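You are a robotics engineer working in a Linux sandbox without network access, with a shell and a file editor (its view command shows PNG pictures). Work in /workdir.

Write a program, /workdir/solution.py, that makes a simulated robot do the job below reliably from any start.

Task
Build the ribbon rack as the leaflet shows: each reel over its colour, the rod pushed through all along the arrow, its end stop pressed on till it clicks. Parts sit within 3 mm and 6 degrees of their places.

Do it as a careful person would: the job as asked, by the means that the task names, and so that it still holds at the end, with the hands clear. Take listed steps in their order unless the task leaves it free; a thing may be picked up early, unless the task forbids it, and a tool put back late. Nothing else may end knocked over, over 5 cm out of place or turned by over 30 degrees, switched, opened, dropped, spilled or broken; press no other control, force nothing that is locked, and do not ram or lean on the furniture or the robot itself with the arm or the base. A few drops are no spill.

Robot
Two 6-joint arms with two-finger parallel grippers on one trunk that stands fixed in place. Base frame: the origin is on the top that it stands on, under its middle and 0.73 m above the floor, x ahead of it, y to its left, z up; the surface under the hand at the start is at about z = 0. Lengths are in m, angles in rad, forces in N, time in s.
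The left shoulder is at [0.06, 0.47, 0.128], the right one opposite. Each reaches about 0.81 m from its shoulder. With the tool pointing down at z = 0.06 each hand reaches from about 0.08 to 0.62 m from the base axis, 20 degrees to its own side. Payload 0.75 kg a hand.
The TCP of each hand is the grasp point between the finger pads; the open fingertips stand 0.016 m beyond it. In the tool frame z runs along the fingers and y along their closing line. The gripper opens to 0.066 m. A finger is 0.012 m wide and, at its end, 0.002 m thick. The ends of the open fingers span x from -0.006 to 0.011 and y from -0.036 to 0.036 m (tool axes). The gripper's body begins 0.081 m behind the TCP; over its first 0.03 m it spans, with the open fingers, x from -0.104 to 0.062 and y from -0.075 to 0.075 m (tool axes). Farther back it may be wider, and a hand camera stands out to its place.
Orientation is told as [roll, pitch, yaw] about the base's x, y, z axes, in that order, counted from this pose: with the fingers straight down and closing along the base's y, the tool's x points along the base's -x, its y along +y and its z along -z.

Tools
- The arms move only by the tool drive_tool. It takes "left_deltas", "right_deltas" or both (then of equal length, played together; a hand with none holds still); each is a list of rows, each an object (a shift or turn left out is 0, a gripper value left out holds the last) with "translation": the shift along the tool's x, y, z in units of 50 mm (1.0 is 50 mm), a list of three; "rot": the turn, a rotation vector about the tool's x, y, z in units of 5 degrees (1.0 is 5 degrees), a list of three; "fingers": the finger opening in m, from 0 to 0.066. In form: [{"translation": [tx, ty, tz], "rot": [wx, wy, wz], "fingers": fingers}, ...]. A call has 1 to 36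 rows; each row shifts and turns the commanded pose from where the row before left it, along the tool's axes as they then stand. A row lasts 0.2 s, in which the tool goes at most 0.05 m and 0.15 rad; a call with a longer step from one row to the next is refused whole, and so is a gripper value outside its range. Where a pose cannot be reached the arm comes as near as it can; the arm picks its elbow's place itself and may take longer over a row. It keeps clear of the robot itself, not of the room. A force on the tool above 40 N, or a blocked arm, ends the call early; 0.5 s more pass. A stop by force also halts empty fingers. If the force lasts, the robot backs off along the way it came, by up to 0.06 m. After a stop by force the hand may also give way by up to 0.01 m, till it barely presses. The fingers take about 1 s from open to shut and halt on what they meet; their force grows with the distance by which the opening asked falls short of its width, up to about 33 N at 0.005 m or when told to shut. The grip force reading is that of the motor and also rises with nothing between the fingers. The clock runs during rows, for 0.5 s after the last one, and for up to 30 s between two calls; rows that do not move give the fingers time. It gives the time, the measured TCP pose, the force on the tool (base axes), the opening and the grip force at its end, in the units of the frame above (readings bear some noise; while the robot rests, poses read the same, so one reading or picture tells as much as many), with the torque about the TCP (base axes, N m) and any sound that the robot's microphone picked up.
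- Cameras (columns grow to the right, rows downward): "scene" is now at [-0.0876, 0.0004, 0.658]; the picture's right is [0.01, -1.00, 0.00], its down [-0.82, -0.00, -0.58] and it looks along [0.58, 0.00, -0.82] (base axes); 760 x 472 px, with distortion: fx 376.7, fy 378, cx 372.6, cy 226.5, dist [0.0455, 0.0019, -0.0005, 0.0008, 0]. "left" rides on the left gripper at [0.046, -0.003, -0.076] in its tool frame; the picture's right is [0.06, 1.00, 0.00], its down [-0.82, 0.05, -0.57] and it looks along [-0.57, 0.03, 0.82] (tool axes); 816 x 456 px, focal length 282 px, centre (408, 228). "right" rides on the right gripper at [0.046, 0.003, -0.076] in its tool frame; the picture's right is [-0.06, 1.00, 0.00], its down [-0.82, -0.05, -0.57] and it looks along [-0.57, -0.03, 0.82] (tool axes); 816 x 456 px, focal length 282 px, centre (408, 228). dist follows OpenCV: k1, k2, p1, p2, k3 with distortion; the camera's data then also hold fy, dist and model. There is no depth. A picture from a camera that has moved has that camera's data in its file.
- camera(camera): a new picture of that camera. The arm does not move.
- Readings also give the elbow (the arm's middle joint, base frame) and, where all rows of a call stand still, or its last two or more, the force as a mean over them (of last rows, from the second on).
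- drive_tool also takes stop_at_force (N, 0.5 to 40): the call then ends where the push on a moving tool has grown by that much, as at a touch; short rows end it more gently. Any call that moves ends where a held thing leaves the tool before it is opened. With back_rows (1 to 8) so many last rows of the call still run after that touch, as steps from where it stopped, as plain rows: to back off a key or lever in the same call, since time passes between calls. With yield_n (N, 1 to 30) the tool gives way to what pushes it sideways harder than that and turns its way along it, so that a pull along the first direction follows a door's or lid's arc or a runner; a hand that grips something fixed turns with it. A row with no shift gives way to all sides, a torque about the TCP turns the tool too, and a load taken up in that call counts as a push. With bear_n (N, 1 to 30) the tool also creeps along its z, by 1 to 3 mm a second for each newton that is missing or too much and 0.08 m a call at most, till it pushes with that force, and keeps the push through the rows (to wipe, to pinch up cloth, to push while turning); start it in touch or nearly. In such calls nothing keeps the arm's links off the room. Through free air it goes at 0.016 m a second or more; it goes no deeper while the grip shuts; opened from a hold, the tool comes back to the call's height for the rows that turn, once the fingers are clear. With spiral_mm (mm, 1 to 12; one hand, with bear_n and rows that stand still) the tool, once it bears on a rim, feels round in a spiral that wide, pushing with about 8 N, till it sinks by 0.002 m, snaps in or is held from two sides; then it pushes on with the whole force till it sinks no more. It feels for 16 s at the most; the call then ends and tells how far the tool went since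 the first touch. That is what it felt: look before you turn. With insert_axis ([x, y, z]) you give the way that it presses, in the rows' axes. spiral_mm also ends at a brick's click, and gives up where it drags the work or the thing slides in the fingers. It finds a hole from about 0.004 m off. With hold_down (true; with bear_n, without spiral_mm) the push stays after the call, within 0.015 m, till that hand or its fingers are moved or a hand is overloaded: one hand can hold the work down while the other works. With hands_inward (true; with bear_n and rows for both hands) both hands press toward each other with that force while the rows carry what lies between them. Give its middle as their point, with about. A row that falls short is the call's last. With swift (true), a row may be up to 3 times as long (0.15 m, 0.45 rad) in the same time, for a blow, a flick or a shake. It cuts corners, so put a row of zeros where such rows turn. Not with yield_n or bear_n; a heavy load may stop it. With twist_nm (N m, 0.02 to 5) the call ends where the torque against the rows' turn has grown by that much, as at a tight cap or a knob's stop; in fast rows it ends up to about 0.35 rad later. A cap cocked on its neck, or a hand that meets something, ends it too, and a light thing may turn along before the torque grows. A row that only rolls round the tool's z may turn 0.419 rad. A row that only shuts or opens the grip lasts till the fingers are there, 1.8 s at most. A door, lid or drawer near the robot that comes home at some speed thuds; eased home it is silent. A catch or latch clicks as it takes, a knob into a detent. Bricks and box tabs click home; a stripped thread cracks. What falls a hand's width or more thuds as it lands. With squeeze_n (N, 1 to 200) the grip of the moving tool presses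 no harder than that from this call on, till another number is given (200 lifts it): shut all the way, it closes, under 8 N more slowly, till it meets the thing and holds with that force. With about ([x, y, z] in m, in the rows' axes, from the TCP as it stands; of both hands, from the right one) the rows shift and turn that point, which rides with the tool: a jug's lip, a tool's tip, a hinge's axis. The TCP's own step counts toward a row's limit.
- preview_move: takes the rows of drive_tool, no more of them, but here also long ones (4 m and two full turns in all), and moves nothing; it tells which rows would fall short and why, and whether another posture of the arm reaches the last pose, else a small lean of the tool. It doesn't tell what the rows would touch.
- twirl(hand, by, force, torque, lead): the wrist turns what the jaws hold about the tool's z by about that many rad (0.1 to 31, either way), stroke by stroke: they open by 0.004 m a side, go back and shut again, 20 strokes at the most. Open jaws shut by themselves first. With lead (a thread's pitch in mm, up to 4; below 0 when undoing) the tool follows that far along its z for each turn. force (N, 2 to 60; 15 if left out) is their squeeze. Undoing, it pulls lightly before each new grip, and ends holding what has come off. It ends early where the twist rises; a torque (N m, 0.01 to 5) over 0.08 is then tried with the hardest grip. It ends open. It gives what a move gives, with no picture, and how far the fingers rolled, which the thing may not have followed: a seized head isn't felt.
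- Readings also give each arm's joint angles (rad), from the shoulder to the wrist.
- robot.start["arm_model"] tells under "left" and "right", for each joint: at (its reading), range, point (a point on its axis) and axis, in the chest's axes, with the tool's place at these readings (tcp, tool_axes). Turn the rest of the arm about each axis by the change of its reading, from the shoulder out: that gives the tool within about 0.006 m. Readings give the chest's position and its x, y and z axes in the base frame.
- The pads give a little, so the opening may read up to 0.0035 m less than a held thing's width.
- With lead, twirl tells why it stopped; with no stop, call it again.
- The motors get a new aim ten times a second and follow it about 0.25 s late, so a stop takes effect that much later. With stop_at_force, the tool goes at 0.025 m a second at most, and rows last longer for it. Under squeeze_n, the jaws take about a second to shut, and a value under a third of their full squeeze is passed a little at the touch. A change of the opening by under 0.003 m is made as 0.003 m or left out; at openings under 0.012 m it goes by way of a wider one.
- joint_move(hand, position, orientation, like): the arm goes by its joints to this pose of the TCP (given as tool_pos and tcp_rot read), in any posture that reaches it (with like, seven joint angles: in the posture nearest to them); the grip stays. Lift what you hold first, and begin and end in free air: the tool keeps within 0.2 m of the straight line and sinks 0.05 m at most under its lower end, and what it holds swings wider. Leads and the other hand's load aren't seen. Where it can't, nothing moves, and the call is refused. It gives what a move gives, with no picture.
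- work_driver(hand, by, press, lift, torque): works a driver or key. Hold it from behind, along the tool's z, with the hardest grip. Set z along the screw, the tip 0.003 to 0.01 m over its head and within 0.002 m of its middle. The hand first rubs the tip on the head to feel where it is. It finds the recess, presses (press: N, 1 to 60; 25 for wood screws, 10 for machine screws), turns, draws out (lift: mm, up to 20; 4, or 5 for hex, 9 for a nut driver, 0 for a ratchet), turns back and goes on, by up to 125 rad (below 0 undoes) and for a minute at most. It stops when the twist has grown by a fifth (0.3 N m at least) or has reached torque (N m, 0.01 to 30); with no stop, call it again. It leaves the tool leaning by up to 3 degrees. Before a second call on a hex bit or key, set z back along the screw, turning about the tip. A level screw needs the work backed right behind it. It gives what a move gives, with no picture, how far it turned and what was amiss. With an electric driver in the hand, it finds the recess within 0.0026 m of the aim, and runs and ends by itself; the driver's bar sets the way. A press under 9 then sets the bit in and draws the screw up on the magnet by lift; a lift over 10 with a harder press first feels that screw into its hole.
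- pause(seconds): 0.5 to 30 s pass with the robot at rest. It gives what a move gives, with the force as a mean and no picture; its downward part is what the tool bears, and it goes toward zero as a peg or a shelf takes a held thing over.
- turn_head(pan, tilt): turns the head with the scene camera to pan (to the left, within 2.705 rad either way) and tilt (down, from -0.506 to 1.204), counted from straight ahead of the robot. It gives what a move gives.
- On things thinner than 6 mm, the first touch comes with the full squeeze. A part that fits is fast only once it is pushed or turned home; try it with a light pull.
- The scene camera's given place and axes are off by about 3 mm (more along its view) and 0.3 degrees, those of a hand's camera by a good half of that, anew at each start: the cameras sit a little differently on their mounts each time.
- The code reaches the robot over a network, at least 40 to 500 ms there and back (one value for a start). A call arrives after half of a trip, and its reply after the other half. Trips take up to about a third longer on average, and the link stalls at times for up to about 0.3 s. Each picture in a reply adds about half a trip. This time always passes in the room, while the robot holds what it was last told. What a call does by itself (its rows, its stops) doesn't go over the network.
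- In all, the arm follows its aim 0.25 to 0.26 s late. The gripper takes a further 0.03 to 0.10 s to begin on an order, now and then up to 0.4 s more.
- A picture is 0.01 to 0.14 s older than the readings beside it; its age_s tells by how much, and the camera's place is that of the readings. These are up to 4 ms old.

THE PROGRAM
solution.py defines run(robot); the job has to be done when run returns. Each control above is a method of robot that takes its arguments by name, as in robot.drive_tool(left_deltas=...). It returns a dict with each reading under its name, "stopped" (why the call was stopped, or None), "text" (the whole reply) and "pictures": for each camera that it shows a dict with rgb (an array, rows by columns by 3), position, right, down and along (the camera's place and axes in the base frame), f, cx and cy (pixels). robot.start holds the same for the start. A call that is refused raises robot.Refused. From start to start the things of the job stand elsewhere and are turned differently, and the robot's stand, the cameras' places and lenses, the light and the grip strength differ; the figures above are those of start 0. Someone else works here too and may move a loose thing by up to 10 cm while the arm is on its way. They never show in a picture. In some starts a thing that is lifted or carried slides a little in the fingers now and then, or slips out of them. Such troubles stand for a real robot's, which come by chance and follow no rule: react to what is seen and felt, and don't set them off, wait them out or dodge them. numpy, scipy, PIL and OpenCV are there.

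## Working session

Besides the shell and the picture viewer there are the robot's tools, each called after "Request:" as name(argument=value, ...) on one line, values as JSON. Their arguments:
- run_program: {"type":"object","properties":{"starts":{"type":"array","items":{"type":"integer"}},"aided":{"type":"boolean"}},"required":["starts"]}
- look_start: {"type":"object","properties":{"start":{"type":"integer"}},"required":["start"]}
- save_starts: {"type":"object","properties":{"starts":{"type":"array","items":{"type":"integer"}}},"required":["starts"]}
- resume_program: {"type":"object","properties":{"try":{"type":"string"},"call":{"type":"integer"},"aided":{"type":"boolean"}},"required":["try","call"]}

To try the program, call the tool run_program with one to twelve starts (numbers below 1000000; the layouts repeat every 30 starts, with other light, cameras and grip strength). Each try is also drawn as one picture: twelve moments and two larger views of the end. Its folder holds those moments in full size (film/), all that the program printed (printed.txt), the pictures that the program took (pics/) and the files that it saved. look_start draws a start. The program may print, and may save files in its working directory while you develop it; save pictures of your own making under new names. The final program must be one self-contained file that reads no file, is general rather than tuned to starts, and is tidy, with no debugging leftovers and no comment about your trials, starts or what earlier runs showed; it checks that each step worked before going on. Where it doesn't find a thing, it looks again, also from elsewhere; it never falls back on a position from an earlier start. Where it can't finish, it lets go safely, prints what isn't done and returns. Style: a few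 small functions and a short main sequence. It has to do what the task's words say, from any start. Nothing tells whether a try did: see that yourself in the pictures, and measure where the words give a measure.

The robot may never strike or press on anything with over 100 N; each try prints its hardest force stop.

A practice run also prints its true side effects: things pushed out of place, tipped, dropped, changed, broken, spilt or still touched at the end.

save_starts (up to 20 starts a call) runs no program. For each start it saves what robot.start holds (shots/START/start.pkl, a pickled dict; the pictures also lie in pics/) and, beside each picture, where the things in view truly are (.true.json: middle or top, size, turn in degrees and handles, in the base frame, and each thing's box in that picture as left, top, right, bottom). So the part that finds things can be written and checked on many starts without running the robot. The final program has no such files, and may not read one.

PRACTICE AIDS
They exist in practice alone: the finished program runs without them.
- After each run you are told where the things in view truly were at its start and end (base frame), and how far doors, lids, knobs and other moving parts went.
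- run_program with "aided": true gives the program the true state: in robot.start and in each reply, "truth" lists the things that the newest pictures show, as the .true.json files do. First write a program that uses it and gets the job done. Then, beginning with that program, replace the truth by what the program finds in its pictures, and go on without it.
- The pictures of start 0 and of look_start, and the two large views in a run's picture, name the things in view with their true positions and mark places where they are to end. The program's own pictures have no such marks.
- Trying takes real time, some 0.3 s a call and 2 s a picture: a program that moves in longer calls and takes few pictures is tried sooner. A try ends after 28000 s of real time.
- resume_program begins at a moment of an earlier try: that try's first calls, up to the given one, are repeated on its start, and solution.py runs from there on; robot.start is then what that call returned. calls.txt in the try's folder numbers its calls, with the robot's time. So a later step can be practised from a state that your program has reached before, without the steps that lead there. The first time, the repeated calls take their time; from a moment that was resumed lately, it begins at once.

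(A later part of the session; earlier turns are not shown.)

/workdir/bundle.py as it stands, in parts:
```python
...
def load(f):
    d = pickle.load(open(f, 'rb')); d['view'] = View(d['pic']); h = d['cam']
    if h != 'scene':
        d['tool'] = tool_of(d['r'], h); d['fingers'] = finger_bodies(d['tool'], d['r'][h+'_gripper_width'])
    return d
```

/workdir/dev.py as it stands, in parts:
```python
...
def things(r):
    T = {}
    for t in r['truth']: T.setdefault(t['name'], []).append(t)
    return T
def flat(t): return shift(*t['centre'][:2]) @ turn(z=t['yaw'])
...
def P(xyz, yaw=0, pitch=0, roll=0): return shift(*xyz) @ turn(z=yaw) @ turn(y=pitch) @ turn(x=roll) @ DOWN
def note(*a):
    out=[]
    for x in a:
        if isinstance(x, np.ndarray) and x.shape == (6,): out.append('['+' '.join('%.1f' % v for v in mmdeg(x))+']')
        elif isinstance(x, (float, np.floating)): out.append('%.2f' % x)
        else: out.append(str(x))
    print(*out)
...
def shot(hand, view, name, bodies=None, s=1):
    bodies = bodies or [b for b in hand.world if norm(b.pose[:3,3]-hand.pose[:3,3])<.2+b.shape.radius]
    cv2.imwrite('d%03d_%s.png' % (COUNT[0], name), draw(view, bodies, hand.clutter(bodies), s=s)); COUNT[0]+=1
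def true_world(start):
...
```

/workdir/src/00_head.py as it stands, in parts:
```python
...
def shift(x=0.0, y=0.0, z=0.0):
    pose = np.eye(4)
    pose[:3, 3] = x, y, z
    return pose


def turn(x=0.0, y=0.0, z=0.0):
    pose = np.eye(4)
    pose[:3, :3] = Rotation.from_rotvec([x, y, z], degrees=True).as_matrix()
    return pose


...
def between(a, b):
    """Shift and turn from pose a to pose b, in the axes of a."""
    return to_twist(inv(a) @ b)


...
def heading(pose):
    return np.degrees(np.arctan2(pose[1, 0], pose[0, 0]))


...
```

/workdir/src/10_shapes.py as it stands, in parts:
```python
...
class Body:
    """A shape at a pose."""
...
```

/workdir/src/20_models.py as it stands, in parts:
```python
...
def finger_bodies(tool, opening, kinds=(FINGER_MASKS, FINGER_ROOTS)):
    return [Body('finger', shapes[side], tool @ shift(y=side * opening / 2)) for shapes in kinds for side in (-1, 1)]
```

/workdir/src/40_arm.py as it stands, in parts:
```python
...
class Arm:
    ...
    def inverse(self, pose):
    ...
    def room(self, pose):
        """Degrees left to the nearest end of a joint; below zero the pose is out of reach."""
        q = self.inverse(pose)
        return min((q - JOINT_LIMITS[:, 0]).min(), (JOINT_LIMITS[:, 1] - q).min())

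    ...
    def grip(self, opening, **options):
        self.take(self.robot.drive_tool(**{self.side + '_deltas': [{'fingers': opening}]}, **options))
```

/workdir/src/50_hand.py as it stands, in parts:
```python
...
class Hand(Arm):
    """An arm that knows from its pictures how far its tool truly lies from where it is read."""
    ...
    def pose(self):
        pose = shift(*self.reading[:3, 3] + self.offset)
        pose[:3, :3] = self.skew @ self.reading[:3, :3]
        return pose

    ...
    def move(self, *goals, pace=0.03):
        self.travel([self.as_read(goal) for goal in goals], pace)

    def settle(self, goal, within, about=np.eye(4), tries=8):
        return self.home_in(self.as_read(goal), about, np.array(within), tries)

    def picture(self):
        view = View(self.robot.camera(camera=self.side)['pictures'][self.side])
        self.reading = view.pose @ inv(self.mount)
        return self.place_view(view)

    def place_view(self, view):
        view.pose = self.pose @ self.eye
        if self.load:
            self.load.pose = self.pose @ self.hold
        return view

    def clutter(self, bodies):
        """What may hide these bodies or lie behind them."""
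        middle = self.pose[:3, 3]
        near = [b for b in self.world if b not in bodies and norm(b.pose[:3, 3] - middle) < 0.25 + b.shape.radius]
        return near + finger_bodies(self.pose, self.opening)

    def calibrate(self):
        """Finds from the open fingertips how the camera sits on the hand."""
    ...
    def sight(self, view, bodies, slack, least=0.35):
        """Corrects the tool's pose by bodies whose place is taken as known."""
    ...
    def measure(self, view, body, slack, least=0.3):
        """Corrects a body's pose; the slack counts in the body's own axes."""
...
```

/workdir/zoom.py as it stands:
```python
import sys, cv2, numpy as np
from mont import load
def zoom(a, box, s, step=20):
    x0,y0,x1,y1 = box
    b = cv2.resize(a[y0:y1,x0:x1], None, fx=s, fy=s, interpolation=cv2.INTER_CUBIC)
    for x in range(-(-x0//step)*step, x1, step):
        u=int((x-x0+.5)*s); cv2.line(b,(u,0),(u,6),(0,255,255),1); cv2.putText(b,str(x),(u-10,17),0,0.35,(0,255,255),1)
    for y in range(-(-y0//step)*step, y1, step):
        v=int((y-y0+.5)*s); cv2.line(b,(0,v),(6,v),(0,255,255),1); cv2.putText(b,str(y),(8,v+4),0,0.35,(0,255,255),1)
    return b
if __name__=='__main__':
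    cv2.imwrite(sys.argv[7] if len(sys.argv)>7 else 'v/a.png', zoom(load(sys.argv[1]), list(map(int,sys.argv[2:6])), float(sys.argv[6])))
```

```bash
cd /workdir; grep -v -E "^(right_|chest|head|left_(elbow|joint|torque|gripper|finger|tcp)|left joints)" runs/013_start25/printed.txt | head -110; ls runs/013_start25; cd runs/013_start25; python ../../mont.py d00[3-5]*.png -c 2 -s 1 -k 400 0 1200 500 -o ../../v/a.png
```

```text
cal 0.7927471638687957 [ 1.29 -1.05  3.42 -0.01  0.01 -0.03]
cal 0.7485875032018078 [ 0.94  2.37 -0.58 -0.03  0.09  0.25]
sight left divider tray 0.67 328 [6.7 -9.4 -1.9 2.1 0.9 -0.7]
sight left divider tray 0.59 414 [1.0 0.4 -0.9 0.2 -0.6 -0.1]
measure left divider0 0.56 120 [0.1 0.0 0.0 0.0 -0.1 -0.3]
(2, np.float64(0.7216881267871676))
miss [-0.51  1.41 -1.5  -0.38 -0.1  -0.21]
(1, np.float64(0.5633342907261442))
sight left divider tray 0.45 419 [0.3 0.2 -0.6 0.1 0.2 -0.1]
grip 0.0111 21.6 [-1.6 -1.8  5.9]
hold [-0.06 -0.71  1.54 -0.43  0.03  0.15]
lift [-0.1 -0.6 -7. ]
sight left base 0.88 1007 [-8.7 0.5 -3.2 0.6 -1.4 0.4]
measure left divider0 0.71 93 [-0.0 -0.1 -1.5 0.5 -0.2 -0.1]
sight left base 0.88 1077 [-0.2 0.1 -0.2 0.0 -0.0 0.0]
measure left divider0 0.76 94 [0.1 0.1 -0.3 0.2 -0.2 -0.1]
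miss [ 0.92 -1.29 -1.89  0.26  0.21 -0.13] hold [ 0.06 -0.71 -0.26  0.27 -0.39  0.01]
(8, np.float64(1.9815130981599982))
sight left base 0.88 1087 [-0.3 -0.3 -0.2 -0.0 -0.0 -0.0]
measure left divider0 0.76 94 [0.1 0.1 -0.1 0.2 -0.1 -0.1]
miss [-0.91  0.49  4.34  0.4  -0.14  0.21] hold [ 0.13 -0.65 -0.33  0.44 -0.45 -0.04]
(8, np.float64(1.5387217119020025))
sight left base 0.89 1053 [-0.1 -0.0 0.2 -0.0 0.0 -0.0]
miss [-0.28  0.94  1.41  0.25 -0.01  0.05]
0 [-0.5  -0.14  1.44  0.31 -0.16  0.05] [  7.5 -15.4   5. ] time: 53.8
1 [-0.21 -0.39  1.04  0.42 -0.16 -0.07] [  5.5 -11.4   8.2] time: 55.0
2 [-0.   -0.71  0.54  0.64 -0.26 -0.12] [  4.1 -10.1   9.5] time: 56.3
3 [ 0.26 -0.83 -0.06  0.7  -0.42 -0.19] [ 0.4 -3.7 10.1] time: 57.5
4 [ 0.5  -2.67 -3.36  0.64 -0.37 -0.22] [-1.4  0.5 10.4] time: 58.9
5 [ 0.77 -2.62 -3.56  0.64 -0.48 -0.32] [-1.9 -0.5 13.7] time: 60.2
6 [ 0.65 -3.17 -6.36  0.64 -0.53 -0.23] [-2.9  0.6 13.6] time: 61.4
7 [ 0.8  -2.11 -8.06  0.94 -0.63 -0.18] [-3.2  1.2 15.6] time: 62.6
sight left base 0.87 845 [0.5 0.1 -0.1 -0.0 -0.1 -0.1]
measure left divider0 0.48 70 [-0.4 -0.1 -0.1 0.1 -0.2 -0.2]
miss [ 0.54 -1.24 -8.29  1.02 -0.79 -0.35]
sight left divider tray 0.69 315 [7.2 -3.0 4.0 -0.5 1.7 -0.1]
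sight left divider tray 0.54 420 [1.0 0.6 -0.3 0.2 -0.4 -0.2]
measure left divider1 0.52 120 [0.0 0.0 0.0 -0.0 0.0 -0.1]
(0, np.float64(0.7088071535021843))
miss [ 0.72  0.13 -0.74 -0.09  0.18  0.08]
(0, np.float64(0.3705296766270717))
sight left divider tray 0.44 478 [0.3 0.3 -1.2 0.4 0.2 -0.1]
grip 0.0111 22.6 [-0.7 -4.1  4.4]
hold [-0.42  0.03  1.62 -0.23 -0.28  0.03]
lift [-0.9 -1.  -6.8]
sight left base 0.85 769 [-8.9 0.9 -2.9 0.1 -1.6 0.1]
measure left divider1 0.82 90 [0.2 0.2 -0.6 0.5 0.4 0.0]
sight left base 0.83 834 [0.1 0.3 -0.1 -0.0 0.0 0.0]
measure left divider1 0.82 88 [-0.0 0.1 -0.2 0.1 0.1 -0.1]
miss [-1.45  1.47 -2.39  0.17  0.32  0.48] hold [-0.26  0.35  0.85  0.36  0.2   0.01]
(8, np.float64(7.370744580942473))
sight left base 0.82 808 [-0.2 -0.3 0.1 -0.0 -0.0 -0.1]
measure left divider1 0.81 88 [0.0 0.1 -0.1 0.1 -0.1 -0.0]
miss [ 0.38  0.14 -1.82 -0.02 -0.37  0.11] hold [-0.23  0.45  0.77  0.46  0.09 -0.01]
(6, np.float64(0.39662602070170483))
sight left base 0.83 814 [-0.1 0.0 -0.1 0.0 -0.0 0.1]
miss [ 0.14  0.54  2.87 -0.3   0.21  0.11]
0 [ 1.61  1.27  0.92 -0.06 -0.    0.05] [-2.6  3.8  2.1] time: 108.6
1 [ 1.87  1.49 -0.28 -0.   -0.    0.05] [-0.1  1.5  6.1] time: 109.8
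2 [ 1.83  2.32 -0.58  0.28  0.11 -0.04] [ 0.4 -1.5 11.3] time: 111.0
3 [ 2.13  3.25 -1.48  0.61  0.01 -0.21] [ 0.  -1.3 15.9] time: 112.3
4 [ 2.26  4.15 -2.98  0.85 -0.15 -0.17] [ 0.9 -1.5 15.7] time: 113.6
5 [ 2.08  4.37 -3.87  0.97 -0.25 -0.1 ] [-3.1  5.  15.9] time: 114.8
6 [ 2.29  5.61 -5.87  1.38 -0.45 -0.1 ] [-1.6  1.5 16.7] time: 116.0
7 [ 2.28  6.62 -8.16  1.5  -0.5  -0.01] [ 0.3  1.9 17.5] time: 117.2
sight left base 0.80 785 [-0.0 -0.1 0.2 -0.0 0.0 -0.0]
measure left divider1 0.73 71 [-0.4 -1.9 0.0 1.0 0.8 -0.1]
miss [ 1.86  5.41 -7.99  2.62  0.22 -0.16]
sight left divider tray 0.72 347 [6.7 -3.5 4.1 -0.3 1.4 -0.0]
sight left divider tray 0.60 482 [0.9 0.8 -0.1 0.2 -0.3 -0.3]
measure left divider2 0.65 123 [0.1 0.0 -0.0 -0.0 -0.0 -0.2]
(2, np.float64(0.8327396088434469))
miss [ 0.67 -1.47 -0.73  0.15  0.05 -0.08]
(1, np.float64(0.949368194957909))
sight left divider tray 0.50 512 [0.1 0.3 -1.6 0.3 0.5 -0.1]
grip 0.0111 21.7 [0.2 1.2 2.6]
hold [ 0.37 -0.03  2.62 -0.15 -0.73  0.47]
lift [-0.4 -1.3 -7.2]
sight left base 0.82 507 [-8.2 1.8 -2.8 0.1 -1.6 0.2]
measure left divider2 0.86 89 [-0.6 0.2 -0.7 0.4 0.5 -0.3]
sight left base 0.71 449 [-0.0 0.3 -0.1 -0.1 -0.0 -0.1]
measure left divider2 0.86 88 [0.0 0.1 -0.2 -0.1 -0.0 -0.1]
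miss [-0.78  1.9   0.13  0.21 -0.32 -0.15] hold [-0.17  0.28  1.7   0.19 -0.27  0.08]
(8, np.float64(2.070763654542169))
sight left base 0.66 414 [0.1 -0.3 0.1 -0.0 -0.1 -0.0]
measure left divider2 0.79 90 [0.1 0.0 0.2 0.1 -0.1 -0.0]
miss [ 1.52 -1.46 -2.32 -0.08 -0.26 -0.31] hold [-0.07  0.29  1.86  0.33 -0.33  0.04]
(6, np.float64(0.7806633388675969))
sight left base 0.65 385 [-0.0 0.0 -0.4 -0.0 0.1 0.0]
miss [0.22 1.02 1.73 0.62 0.01 0.17]
0 [ 1.02  1.58  2.39  0.87 -0.19  0.31] [ 0.  -0.8 -2.4] time: 166.9
1 [ 2.11  3.81  3.2   1.49 -0.5   0.04] [ 3.9 -4.9  1.1] time: 168.1
2 [ 1.82  4.24  0.8   1.68 -0.65  0.19] [ 3.6 -5.1  1.6] time: 169.3
3 [ 2.06  5.06  0.81  1.91 -0.8   0.11] [1.8 0.2 2.5] time: 170.6
4 [ 2.17  6.41 -0.29  2.2  -0.95  0.15] [0.9 0.2 7.3] time: 171.8
5 [ 2.25  7.56 -0.98  2.49 -0.99  0.22] [ 1.3 -0.9  7.7] time: 173.0
6 [ 2.56  7.99 -1.17  2.71 -1.1   0.05] [-0.9  1.  12. ] time: 174.3
7 [ 2.5   8.79 -1.86  3.   -1.09  0.03] [-3.6  5.2 16.3] time: 175.5
sight left base 0.67 383 [0.4 0.3 0.6 0.1 -0.1 -0.0]
measure left divider2 0.80 71 [-0.5 -0.4 0.6 -0.1 1.1 -0.2]
miss [ 2.14  9.16 -0.79  2.87  0.04 -0.09]
time: 195.4
left_tool_pos: [0.4334, 0.0439, 0.0602]
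left_contact_force: [-5.1, 5.7, 12.7]
left_mean force: [-4.03, 5.11, 10.94]
the left tool went since the first touch: [0.006, -0.0018, -0.003]
[ 2.   13.1  -3.72  1.18  0.78 -0.09]
sight left base 0.68 343 [-0.4 -0.1 0.1 0.2 0.0 0.0]
measure left divider2 0.73 73 [0.1 -1.0 0.0 0.5 -0.5 0.1]
miss [ 1.91 12.49 -3.89  1.67  0.5   0.12]
calls.txt
d000_hover.png
d001_hover2.png
d002_at.png
d003_over.png
d004_near.png
d005_in.png
d006_hover.png
d007_hover2.png
d008_at.png
d009_over.png
d010_near.png
d011_in.png
d012_hover.png
d013_hover2.png
d014_at.png
d015_over.png
d016_near.png
d017_in.png
d018_sp.png
film
film.png
pics
printed.txt
solution.py
```

```bash
cd /workdir/runs/013_start25; python ../../mont.py d004*.png d005*.png d010* d011* d016* d017* -c 2 -s 1 -k 400 0 1200 450 -o ../../v/a.png; ls pics | tail -3
```

```text
166_left.png
171_left.json
171_left.png
```

View /workdir/v/a.png

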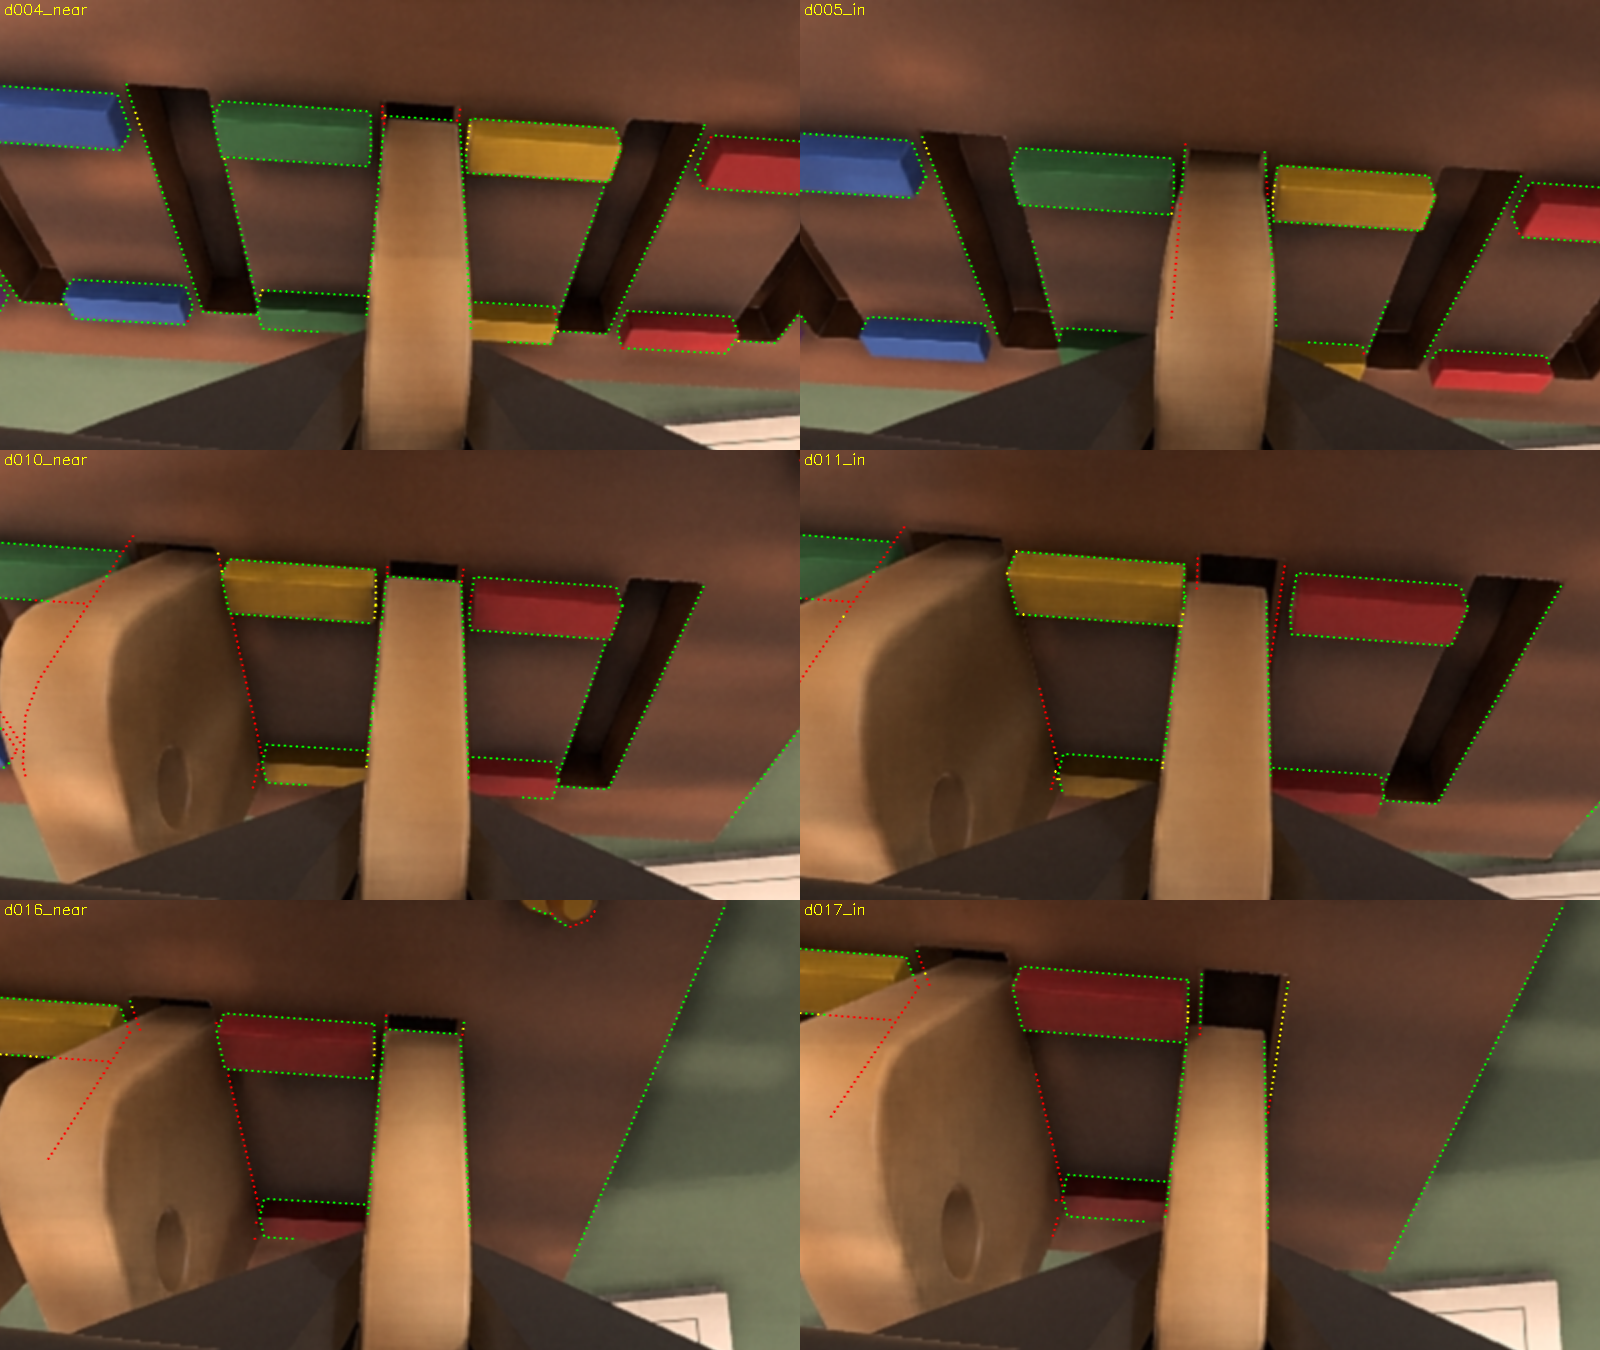

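View /workdir/runs/013_start25/film.png

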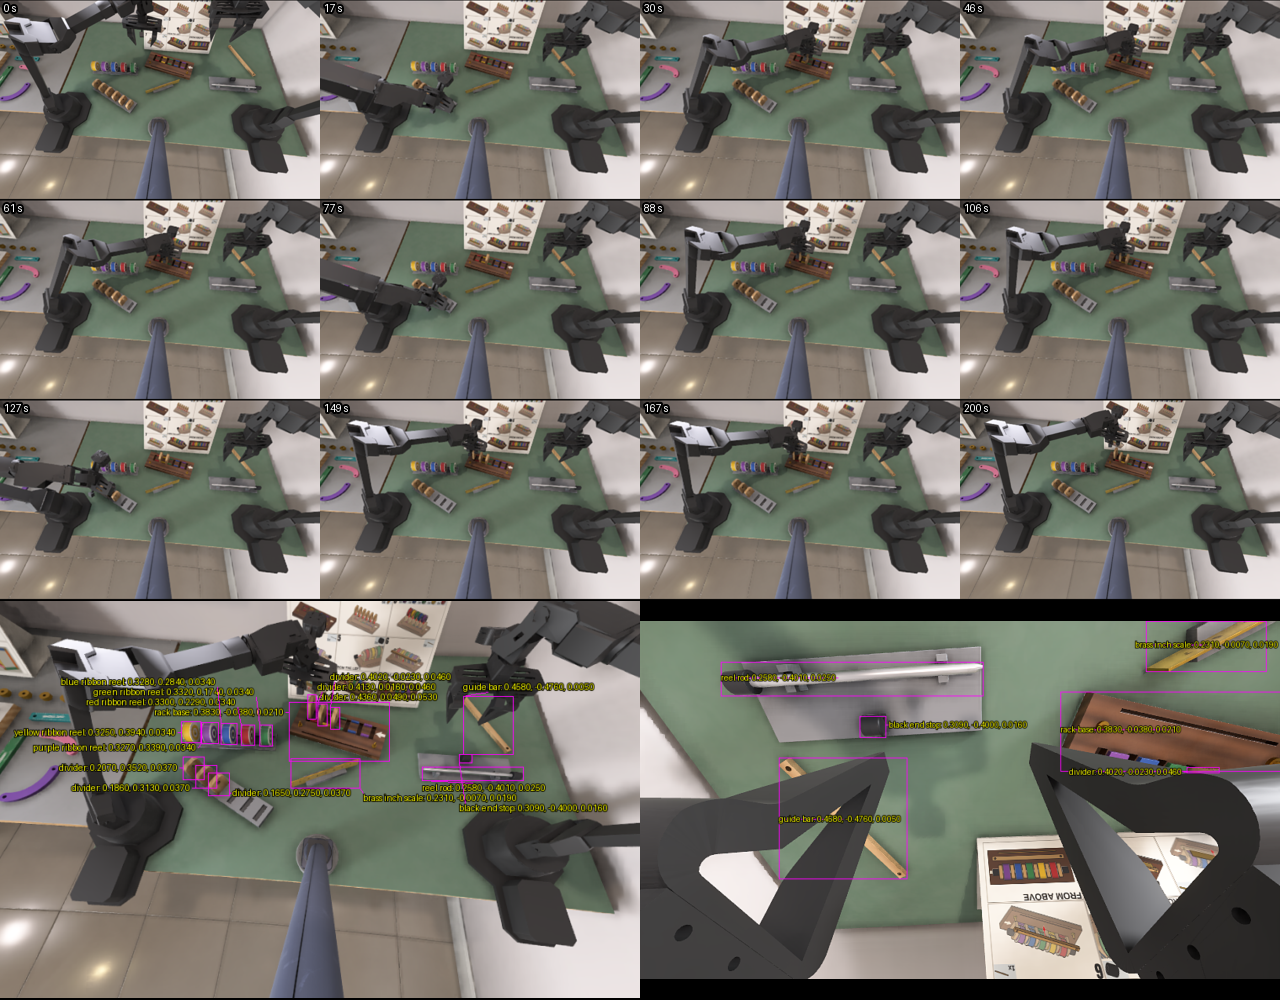

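```bash
cd /workdir; cat > t12.py <<'E'
from dev import *
class Rb: pass
def truth(s):
    tr=json.load(open(glob.glob(f'shots/{s}/pics/*scene.true.json')[0]))
    return tr if isinstance(tr,list) else tr.get('things',tr)
if __name__=='__main__':
  for s in range(30):
    st=pickle.load(open(f'shots/{s}/start.pkl','rb')); rb=Rb(); rb.start=st
    T=things({'truth':truth(s)}); base=flat(T['rack base'][0]); rev=heading(base)>0
    if rev: base=base@turn(z=180)
    out=[]
    for side,yaw in (('left',0),('right',180)):
        A=Arm(rb,side); row=[]
        for x in (-100,-60,-20,20,60,100):
            seat=base@shift(x*MM,(-1 if rev else 1)*ROW*MM,0.002)
            best=[min(A.room(seat@shift(z=h)@shift(z=.03)@turn(z=yaw)@turn(y=p)@DOWN) for h in (0,.075)) for p in (0,-15,-30)]
            row.append('/'.join('%d'%max(b,0) for b in best))
        out.append(' '.join('%8s'%r for r in row))
    A=Arm(rb,'left'); D=sorted(T['divider'],key=lambda t:-t['centre'][1]); d=flat(D[0]); 
    if abs(heading(d)+90)>90: d=d@turn(z=180)
    pk='/'.join('%d'%min(A.room(d@shift(z=h+.036)@turn(y=p)@DOWN) for h in (0,.075)) for p in (0,-15,-30))
    print('%2d'%s, '%4d'%heading(base), out[0][:45], '|', out[1][9:36], '|', len(D), d[:2,3].round(2), '%d'%heading(d), pk)
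E
python t12.py
```

```text
 0 -104 30/34/36 25/31/33 16/26/30  0/20/26   0/1/20  |   0/5/24  0/24/25 22/31/21  | 6 [0.18 0.39] -89 17/13/11
 1  -83 27/35/24 16/29/26  0/21/28   0/0/21    0/0/8  |  0/21/27 17/27/32 26/32/34  | 6 [0.2  0.32] -106 28/24/21
 2  -86 39/33/20 33/36/20 26/34/22 11/27/25  0/19/27  |  0/20/27 13/27/29 26/33/27  | 6 [0.25 0.4 ] -89 26/24/22
 3 -118   0/0/10    0/0/1    0/0/0    0/0/0    0/0/0  |  0/23/23 19/31/18 29/36/14  | 6 [0.32 0.37] -98 37/37/40
 4  -75 23/33/21  0/25/24  0/12/26   0/0/17    0/0/0  |  0/19/24 13/24/28 23/29/31  | 6 [0.24 0.32] -113 33/30/29
 5 -114 20/24/25  8/21/23  0/14/20   0/0/17    0/0/7  |   0/0/21  0/21/24 15/29/19  | 6 [0.26 0.4 ] -114 29/31/33
 6  -96 25/32/32 11/26/31  0/19/26   0/0/19    0/0/3  | 13/28/26 26/34/23 33/37/22  | 6 [0.21 0.34] -119 26/25/25
 7  -79 25/34/23  8/27/26  0/18/27   0/0/19    0/0/0  |  0/15/23  8/24/28 23/29/32  | 6 [0.21 0.31] -81 30/22/15
 8  -84 28/36/24 20/30/26  0/23/29   0/2/23   0/0/14  |  0/20/26 13/26/31 25/32/34  | 6 [0.22 0.38] -86 24/19/16
 9 -102  8/23/27  0/16/23   0/0/18    0/0/4    0/0/0  |  0/21/29 17/29/25 27/35/23  | 6 [0.28 0.4 ] -91 32/29/28
10 -113 30/33/34 26/30/32 21/26/29  4/22/26  0/12/22  |  0/11/26  0/26/20 23/33/16  | 6 [0.12 0.34] -84 17/9/1
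11  -96 17/27/30  0/21/26   0/3/21   0/0/13    0/0/0  |   0/2/22  0/22/29 20/29/30  | 6 [0.17 0.36] -62 18/10/2
12  -79 31/36/18 23/32/20  0/25/24   0/9/25   0/0/16  | 10/25/30 24/31/34 30/36/34  | 6 [0.16 0.35] -72 19/11/3
13  -80 34/35/19 27/36/21 16/29/24  0/21/28   0/0/22  |  0/11/23  0/23/28 21/29/32  | 6 [0.18 0.39] -66 16/10/4
14  -75  36/31/8 28/35/12 17/30/17  0/22/22   0/0/22  | 33/38/25 38/36/25 43/34/26  | 6 [0.09 0.31] -92 20/12/3
15  -69  39/30/9 32/34/12 24/34/16  0/26/20  0/12/26  |  0/20/25 16/26/29 25/30/33  | 6 [0.22 0.43] -105 20/21/23
16 -104 18/27/30  0/21/26   0/6/21   0/0/15    0/0/0  |  9/27/23 26/34/20 33/35/17  | 6 [0.22 0.36] -95 25/20/18
17  -83 26/35/23 13/28/26  0/20/28   0/0/21    0/0/4  |  5/24/30 23/30/34 29/35/33  | 6 [0.22 0.36] -106 25/23/22
18  -91 18/28/32  0/21/28   0/0/22   0/0/12    0/0/0  |  7/26/31 24/32/29 31/37/28  | 6 [0.23 0.35] -89 28/22/18
19  -97 24/30/34 13/26/30  0/19/25   0/0/20    0/0/8  |   0/0/22  0/21/28 17/29/28  | 6 [0.13 0.36] -63 15/7/0
20  -89 31/37/31 25/32/31 11/26/31  0/19/26   0/0/19  |   0/0/17  0/12/24  1/24/30  | 6 [0.19 0.39] -92 19/15/13
21  -89 28/35/26 19/29/28  0/22/29   0/0/22   0/0/12  | 11/27/29 25/33/27 32/39/26  | 6 [0.22 0.36] -70 25/17/11
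22  -89 26/33/28 13/27/30  0/20/27   0/0/20    0/0/5  |  0/23/29 21/30/30 28/35/29  | 6 [0.23 0.39] -83 24/19/16
23  -94 36/38/29 30/37/29 24/31/30  6/25/31  0/16/25  |   0/7/24  0/24/28 22/31/25  | 6 [0.11 0.28] -92 26/17/8
24  -94 36/36/23 30/37/24 22/31/26  0/24/29  0/10/24  | 18/30/22 28/36/19 35/34/18  | 6 [0.21 0.4 ] -92 20/17/16
25 -105 18/25/28  0/21/25   0/7/20   0/0/15    0/0/0  |  0/19/27 10/27/24 26/34/21  | 6 [0.21 0.35] -118 25/23/24
26  -96 11/25/29  0/18/24   0/0/19    0/0/5    0/0/0  |  0/17/26  7/26/30 24/32/28  | 6 [0.16 0.32] -75 24/15/6
27  -84 36/35/21 29/37/23 22/31/25  0/24/28   0/6/24  |   0/7/23  0/23/28 21/29/33  | 6 [0.2 0.4] -77 19/14/10
28  -83 29/36/23 21/30/25  0/23/29   0/3/23   0/0/14  |  0/19/25 11/26/30 24/31/35  | 6 [0.23 0.4 ] -97 23/21/20
29  -88 25/33/27  8/26/29  0/17/26   0/0/19    0/0/0  | 10/26/32 25/32/30 31/37/29  | 6 [0.1  0.33] -73 18/9/0
```

```bash
cd /workdir; cat >> dev.py <<'E'
LOG=[]
_take=Arm.take
def take(self, reply):
    _take(self, reply)
_play=Arm.play_out
def play_out(self, aims, **o):
    try: _play(self, aims, **o)
    finally:
        LOG.append(dict(side=self.side, t=self.reply['time'], aim=self.inverse(aims[-1]), q=self.joints, f=self.force, m=np.array(self.reply[self.side+'_torque']), n=len(aims)))
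        if len(LOG) % 10 == 0: pickle.dump(LOG, open('log.pkl', 'wb'))
Arm.play_out=play_out
def truth_of(robot, name, near, cam='scene'):
    T = things(robot.camera(camera=cam)).get(name, [])
    return min(T, key=lambda t: norm(np.array(t['centre'])-near)) if T else None
E
cat > solution.py <<'E'
import sys; sys.path.insert(0,'/workdir')
from dev import *
def run(robot):
    W = true_world(robot.start); world = list(W.values())
    L, R = Hand(robot, 'left', world), Hand(robot, 'right', world)
    for a, y in ((L, .3), (R, -.3)):
        a.take(robot.joint_move(hand=a.side, position=[.3, y, .2], orientation=[0, 0, 0])); a.aim = P([.3, y, .2])
        a.calibrate()
    base = W['base']
    for i, slot in ((0, 0), (1, 1), (2, 2)):
        d = W['divider%d' % i]; group = [W['divider tray']] + [W['divider%d' % k] for k in range(i, 6)]
        seat = base.pose @ shift(SLOTS[slot]*MM, ROW*MM, DECK*MM)
        R.move(seat @ shift(.17, 0, .07) @ turn(z=180) @ turn(y=-35) @ DOWN)
        def side(name):
            v = R.picture(); R.sight(v, [base], FIRST_LOOK); L.place_view(L.last)
            c = Body('d', DIVIDER, d.pose); o = [b for b in R.clutter([d])] + finger_bodies(L.pose, L.opening)
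            sh, n, tw = fit(v, [c], o, c.pose, [.0005,.003,.003,3,.5,.5])
            note('   SIDE', name, sh, n, between(seat, c.pose)); shot(R, v, name, [c], s=2)
        G = shift(z=.027) @ turn(z=90) @ turn(y=-22) @ DOWN
        L.grip(.04)
        L.move(shift(z=.13-L.pose[2,3]) @ L.pose, d.pose @ shift(z=.09) @ G)
        v = L.picture(); L.sight(v, group, FIRST_LOOK)
        L.move(d.pose @ shift(z=.06) @ G)
        v = L.picture(); L.sight(v, group, NEXT_LOOK); L.measure(v, d, [.001,.001,.0003,1,1,1])
        L.grip(.024)
        L.settle(d.pose @ shift(z=.057) @ G, [.001,.002,.003,1,1,1])
        L.move(d.pose @ shift(z=.003) @ G, pace=.012)
        L.settle(d.pose @ G, [.002,.001,.002,.7,1,.7])
        L.grip(0)
        v = L.picture(); L.sight(v, group, NEXT_LOOK); shot(L, v, 'at')
        L.load, L.hold = d, inv(L.pose) @ d.pose; note('hold', between(inv(G), L.hold))
        L.move(shift(z=.02) @ L.pose, pace=.005)
        L.move(shift(z=.07) @ L.pose)
        corner = np.array([6, 23, 0])*MM
        def at(dx, dy, dz, k): return seat @ shift(*corner+np.array([dx,dy,dz])*MM) @ turn(-5*k, 5*k) @ shift(*-corner) @ inv(L.hold)
        L.move(at(-1,-3,70,1), at(-1,-3,14,1))
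        v = L.last = L.picture(); L.sight(v, [base], FIRST_LOOK); L.measure(v, d, [.001,.0005,.0002,.3,.5,.5])
        L.move(at(-1,-3,8,1), pace=.003)
        print(L.settle(at(-1,-3,7,1), [.0006,.0015,.002,1,1,.6], L.hold, 5))
        v = L.picture(); L.sight(v, [base], NEXT_LOOK); note('above', between(seat, d.pose)); side('above')
        for name, way in (('down', (-1,-3,-3,1)), ('over', (1.5,2,-5,1)), ('in', (1,1.5,-8,.4)), ('in2', (0,0,-10,0))):
            L.move(at(*way), pace=.002)
            v = L.picture(); L.sight(v, [base], NEXT_LOOK); note(name, between(seat, d.pose), L.force); side(name)
        L.grip(.022); L.load = None; side('open')
        L.move(shift(z=.06) @ L.pose, pace=.015); side('clear')
        print(truth_of(robot, 'divider', seat[:3,3], 'right'))
        L.grip(0)
        top = seat @ shift(z=.061+.016) @ turn(z=90) @ turn(y=-15) @ DOWN
        L.move(top @ shift(z=-.01)); L.move(top @ shift(z=-.003), pace=.003)
        for z in (-8, -16, -24, -32):
            L.move(shift(z=z*MM) @ top, pace=.003); note('press', z, between(top, L.pose), L.force, [l for l in L.reply['text'].split('\n') if 'sound' in l or 'hear' in l])
        L.move(top @ shift(z=-.03)); side('pressed')
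        print(truth_of(robot, 'divider', seat[:3,3], 'right'))
E
```

```text
(no output)
```

Request:
run_program(starts=[25], aided=true)

```text
start 25: the program crashed; ended at 75 s after 51 calls; force stops 1, the hardest at 40 N; side effects: rr divider5 is still touched; picture: runs/014_start25/film.png
truly, at the start (base frame, m): rack base middle [0.383, -0.038, 0.021], turned -105.0 degrees; divider middle [0.207, 0.35, 0.037], turned -118.0 degrees; divider middle [0.186, 0.311, 0.037], turned -118.0 degrees; divider middle [0.166, 0.272, 0.037], turned -118.0 degrees; divider middle [0.145, 0.233, 0.037], turned -118.0 degrees; divider middle [0.124, 0.195, 0.037], turned -118.0 degrees; divider middle [0.104, 0.156, 0.037], turned -118.0 degrees; red ribbon reel middle [0.33, 0.229, 0.034], turned 2.0 degrees; yellow ribbon reel middle [0.325, 0.394, 0.034], turned 2.0 degrees; green ribbon reel middle [0.332, 0.174, 0.034], turned 2.0 degrees; blue ribbon reel middle [0.328, 0.284, 0.034], turned 2.0 degrees; purple ribbon reel middle [0.327, 0.339, 0.034], turned 2.0 degrees; reel rod middle [0.258, -0.401, 0.025], turned -1.0 degrees; guide bar middle [0.458, -0.476, 0.005], turned 26.0 degrees; brass inch scale middle [0.231, -0.007, 0.019], turned -64.0 degrees; black end stop middle [0.309, -0.4, 0.016], turned 179.0 degrees
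truly, at the end (base frame, m): rack base middle [0.385, -0.039, 0.021], turned -105.0 degrees; divider middle [0.206, 0.347, 0.037], turned -118.0 degrees; divider middle [0.185, 0.308, 0.037], turned -118.0 degrees; divider middle [0.164, 0.27, 0.037], turned -118.0 degrees; divider middle [0.144, 0.231, 0.037], turned -118.0 degrees; divider middle [0.123, 0.192, 0.037], turned -118.0 degrees; divider middle [0.428, 0.051, 0.041], turned -105.0 degrees; red ribbon reel middle [0.33, 0.229, 0.034], turned 2.0 degrees; yellow ribbon reel middle [0.325, 0.394, 0.034], turned 2.0 degrees; green ribbon reel middle [0.332, 0.174, 0.034], turned 2.0 degrees; blue ribbon reel middle [0.328, 0.284, 0.034], turned 2.0 degrees; purple ribbon reel middle [0.327, 0.339, 0.034], turned 2.0 degrees; reel rod middle [0.258, -0.401, 0.025], turned -1.0 degrees; guide bar middle [0.458, -0.476, 0.005], turned 26.0 degrees; brass inch scale middle [0.231, -0.007, 0.019], turned -64.0 degrees; black end stop middle [0.309, -0.4, 0.016], turned 179.0 degrees
-1.8  6. ]
sight right base 0.82 664 [-0.0 0.1 0.0 0.0 0.0 -0.0]
   SIDE down 0.52 48 [-3.3 -1.7 2.0 -4.7 5.0 0.2]
sight left base 0.89 474 [-0.1 -0.1 -0.2 0.0 0.0 -0.0]
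over [0.2 1.2 -0.7 -5.1 4.9 0.2] [-12.5  16.1   4.6]
sight right base 0.83 663 [-0.0 -0.1 -0.1 -0.0 -0.0 0.1]
   SIDE over 0.43 37 [0.2 0.3 -0.5 -4.9 4.9 0.2]
sight left base 0.88 472 [-2.4 -0.3 0.3 0.2 0.0 0.5]
in [-0.0 1.2 -7.6 -2.1 2.4 0.4] [ 4.1 -8.3  1. ]
sight right base 0.82 663 [0.5 -0.6 -0.4 0.3 -0.0 0.5]
   SIDE in 0.43 30 [0.0 0.2 -7.3 -1.8 2.4 0.4]
sight left base 0.87 528 [-0.4 0.3 -0.7 -0.0 0.1 -0.1]
in2 [0.4 1.6 -8.0 0.5 -0.6 0.2] [ 4.1 -9.   1.3]
sight right base 0.81 663 [0.1 0.0 0.0 0.0 0.0 -0.0]
   SIDE in2 0.44 30 [0.3 0.5 -7.4 0.6 -0.6 0.2]
sight right base 0.82 664 [-0.0 -0.0 -0.1 0.0 -0.0 0.0]
   SIDE open 0.41 27 [0.4 0.6 -11.3 1.0 -0.6 0.2]
sight right base 0.82 662 [-0.0 0.0 0.1 -0.0 0.0 -0.0]
   SIDE clear 0.77 44 [0.4 0.7 -11.9 0.8 -0.6 0.2]
{'name': 'divider', 'centre': [0.429, 0.053, 0.041], 'size': [0.012, 0.046, 0.061], 'yaw': -105.0, 'tilt': 0, 'foot_top_z': [0.01, 0.071]}
press -8 [0.5 -1.0 7.0 0.1 -0.0 -0.3] [ 1.2 -1.9  4.2] []
press -16 [3.6 -0.8 11.3 0.3 -0.5 -0.1] [ 5.8 -8.4 12.8] []
press -24 [3.6 -1.0 11.3 0.7 -0.8 0.2] [-4.4  2.9 15.4] []
Traceback (most recent call last):
  File "solution.py", line 51, in run
    L.move(shift(z=z*MM) @ top, pace=.003); note('press', z, between(top, L.pose), L.force, [l for l in L.reply['text'].split('\n') if 'sound' in l or 'hear' in l])
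    ~~~~~~^^^^^^^^^^^^^^^^^^^^^^^^^^^^^^^^
  File "/workdir/src/50_hand.py", line 30, in move
    self.travel([self.as_read(goal) for goal in goals], pace)
    ~~~~~~~~~~~^^^^^^^^^^^^^^^^^^^^^^^^^^^^^^^^^^^^^^^^^^^^^^
  File "/workdir/src/40_arm.py", line 98, in travel
    self.play_out(aims)
    ~~~~~~~~~~~~~^^^^^^
  File "/workdir/dev.py", line 56, in play_out
    try: _play(self, aims, **o)
         ~~~~~^^^^^^^^^^^^^^^^^
  File "/workdir/src/40_arm.py", line 71, in play_out
    raise Trouble(f"the {self.side} arm was stopped: {self.reply['stopped'] or 'out of reach'}")
dev.Trouble: the left arm was stopped: stopped in row 7 (left hand): the force on the tool passed its limit at 40 N (the readings are from after the stop); the commanded pose is now the measured one
```

```bash
cd /workdir; d=$(ls -d runs/* | tail -1); grep -v -E "^(sight|measure)" $d/printed.txt
```

```text
hold [-0.5 -0.6 1.4 -0.6 -0.1 0.0]
(3, np.float64(0.4639531173405169))
above [-1.2 -2.8 8.9 -4.6 5.4 -0.1]
   SIDE above 0.51 52 [-1.4 -4.0 5.6 -4.3 5.4 -0.1]
down [-3.3 -1.0 1.4 -5.2 5.0 0.3] [-0.2 -1.8  6. ]
   SIDE down 0.52 48 [-3.3 -1.7 2.0 -4.7 5.0 0.2]
over [0.2 1.2 -0.7 -5.1 4.9 0.2] [-12.5  16.1   4.6]
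   SIDE over 0.43 37 [0.2 0.3 -0.5 -4.9 4.9 0.2]
in [-0.0 1.2 -7.6 -2.1 2.4 0.4] [ 4.1 -8.3  1. ]
   SIDE in 0.43 30 [0.0 0.2 -7.3 -1.8 2.4 0.4]
in2 [0.4 1.6 -8.0 0.5 -0.6 0.2] [ 4.1 -9.   1.3]
   SIDE in2 0.44 30 [0.3 0.5 -7.4 0.6 -0.6 0.2]
   SIDE open 0.41 27 [0.4 0.6 -11.3 1.0 -0.6 0.2]
   SIDE clear 0.77 44 [0.4 0.7 -11.9 0.8 -0.6 0.2]
{'name': 'divider', 'centre': [0.429, 0.053, 0.041], 'size': [0.012, 0.046, 0.061], 'yaw': -105.0, 'tilt': 0, 'foot_top_z': [0.01, 0.071]}
press -8 [0.5 -1.0 7.0 0.1 -0.0 -0.3] [ 1.2 -1.9  4.2] []
press -16 [3.6 -0.8 11.3 0.3 -0.5 -0.1] [ 5.8 -8.4 12.8] []
press -24 [3.6 -1.0 11.3 0.7 -0.8 0.2] [-4.4  2.9 15.4] []
Traceback (most recent call last):
  File "solution.py", line 51, in run
    L.move(shift(z=z*MM) @ top, pace=.003); note('press', z, between(top, L.pose), L.force, [l for l in L.reply['text'].split('\n') if 'sound' in l or 'hear' in l])
    ~~~~~~^^^^^^^^^^^^^^^^^^^^^^^^^^^^^^^^
  File "/workdir/src/50_hand.py", line 30, in move
    self.travel([self.as_read(goal) for goal in goals], pace)
    ~~~~~~~~~~~^^^^^^^^^^^^^^^^^^^^^^^^^^^^^^^^^^^^^^^^^^^^^^
  File "/workdir/src/40_arm.py", line 98, in travel
    self.play_out(aims)
    ~~~~~~~~~~~~~^^^^^^
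  File "/workdir/dev.py", line 56, in play_out
    try: _play(self, aims, **o)
         ~~~~~^^^^^^^^^^^^^^^^^
  File "/workdir/src/40_arm.py", line 71, in play_out
    raise Trouble(f"the {self.side} arm was stopped: {self.reply['stopped'] or 'out of reach'}")
dev.Trouble: the left arm was stopped: stopped in row 7 (left hand): the force on the tool passed its limit at 40 N (the readings are from after the stop); the commanded pose is now the measured one
```

```bash
cd /workdir/runs/014_start25; ls *.png; python ../../mont.py d001* d002* d003* d004* d006* d007* -c 3 -s 1.3 -k 620 250 1020 650 -r -o ../../v/a.png; cd /workdir; ls start0/pics; python zoom.py start0/pics/000_scene.png 300 0 560 200 5 v/b.png
```

```text
d000_at.png
d001_above.png
d002_down.png
d003_over.png
d004_in.png
d005_in2.png
d006_open.png
d007_clear.png
film.png
000_left.json
000_left.png
000_right.json
000_right.png
000_scene.json
000_scene.png
```

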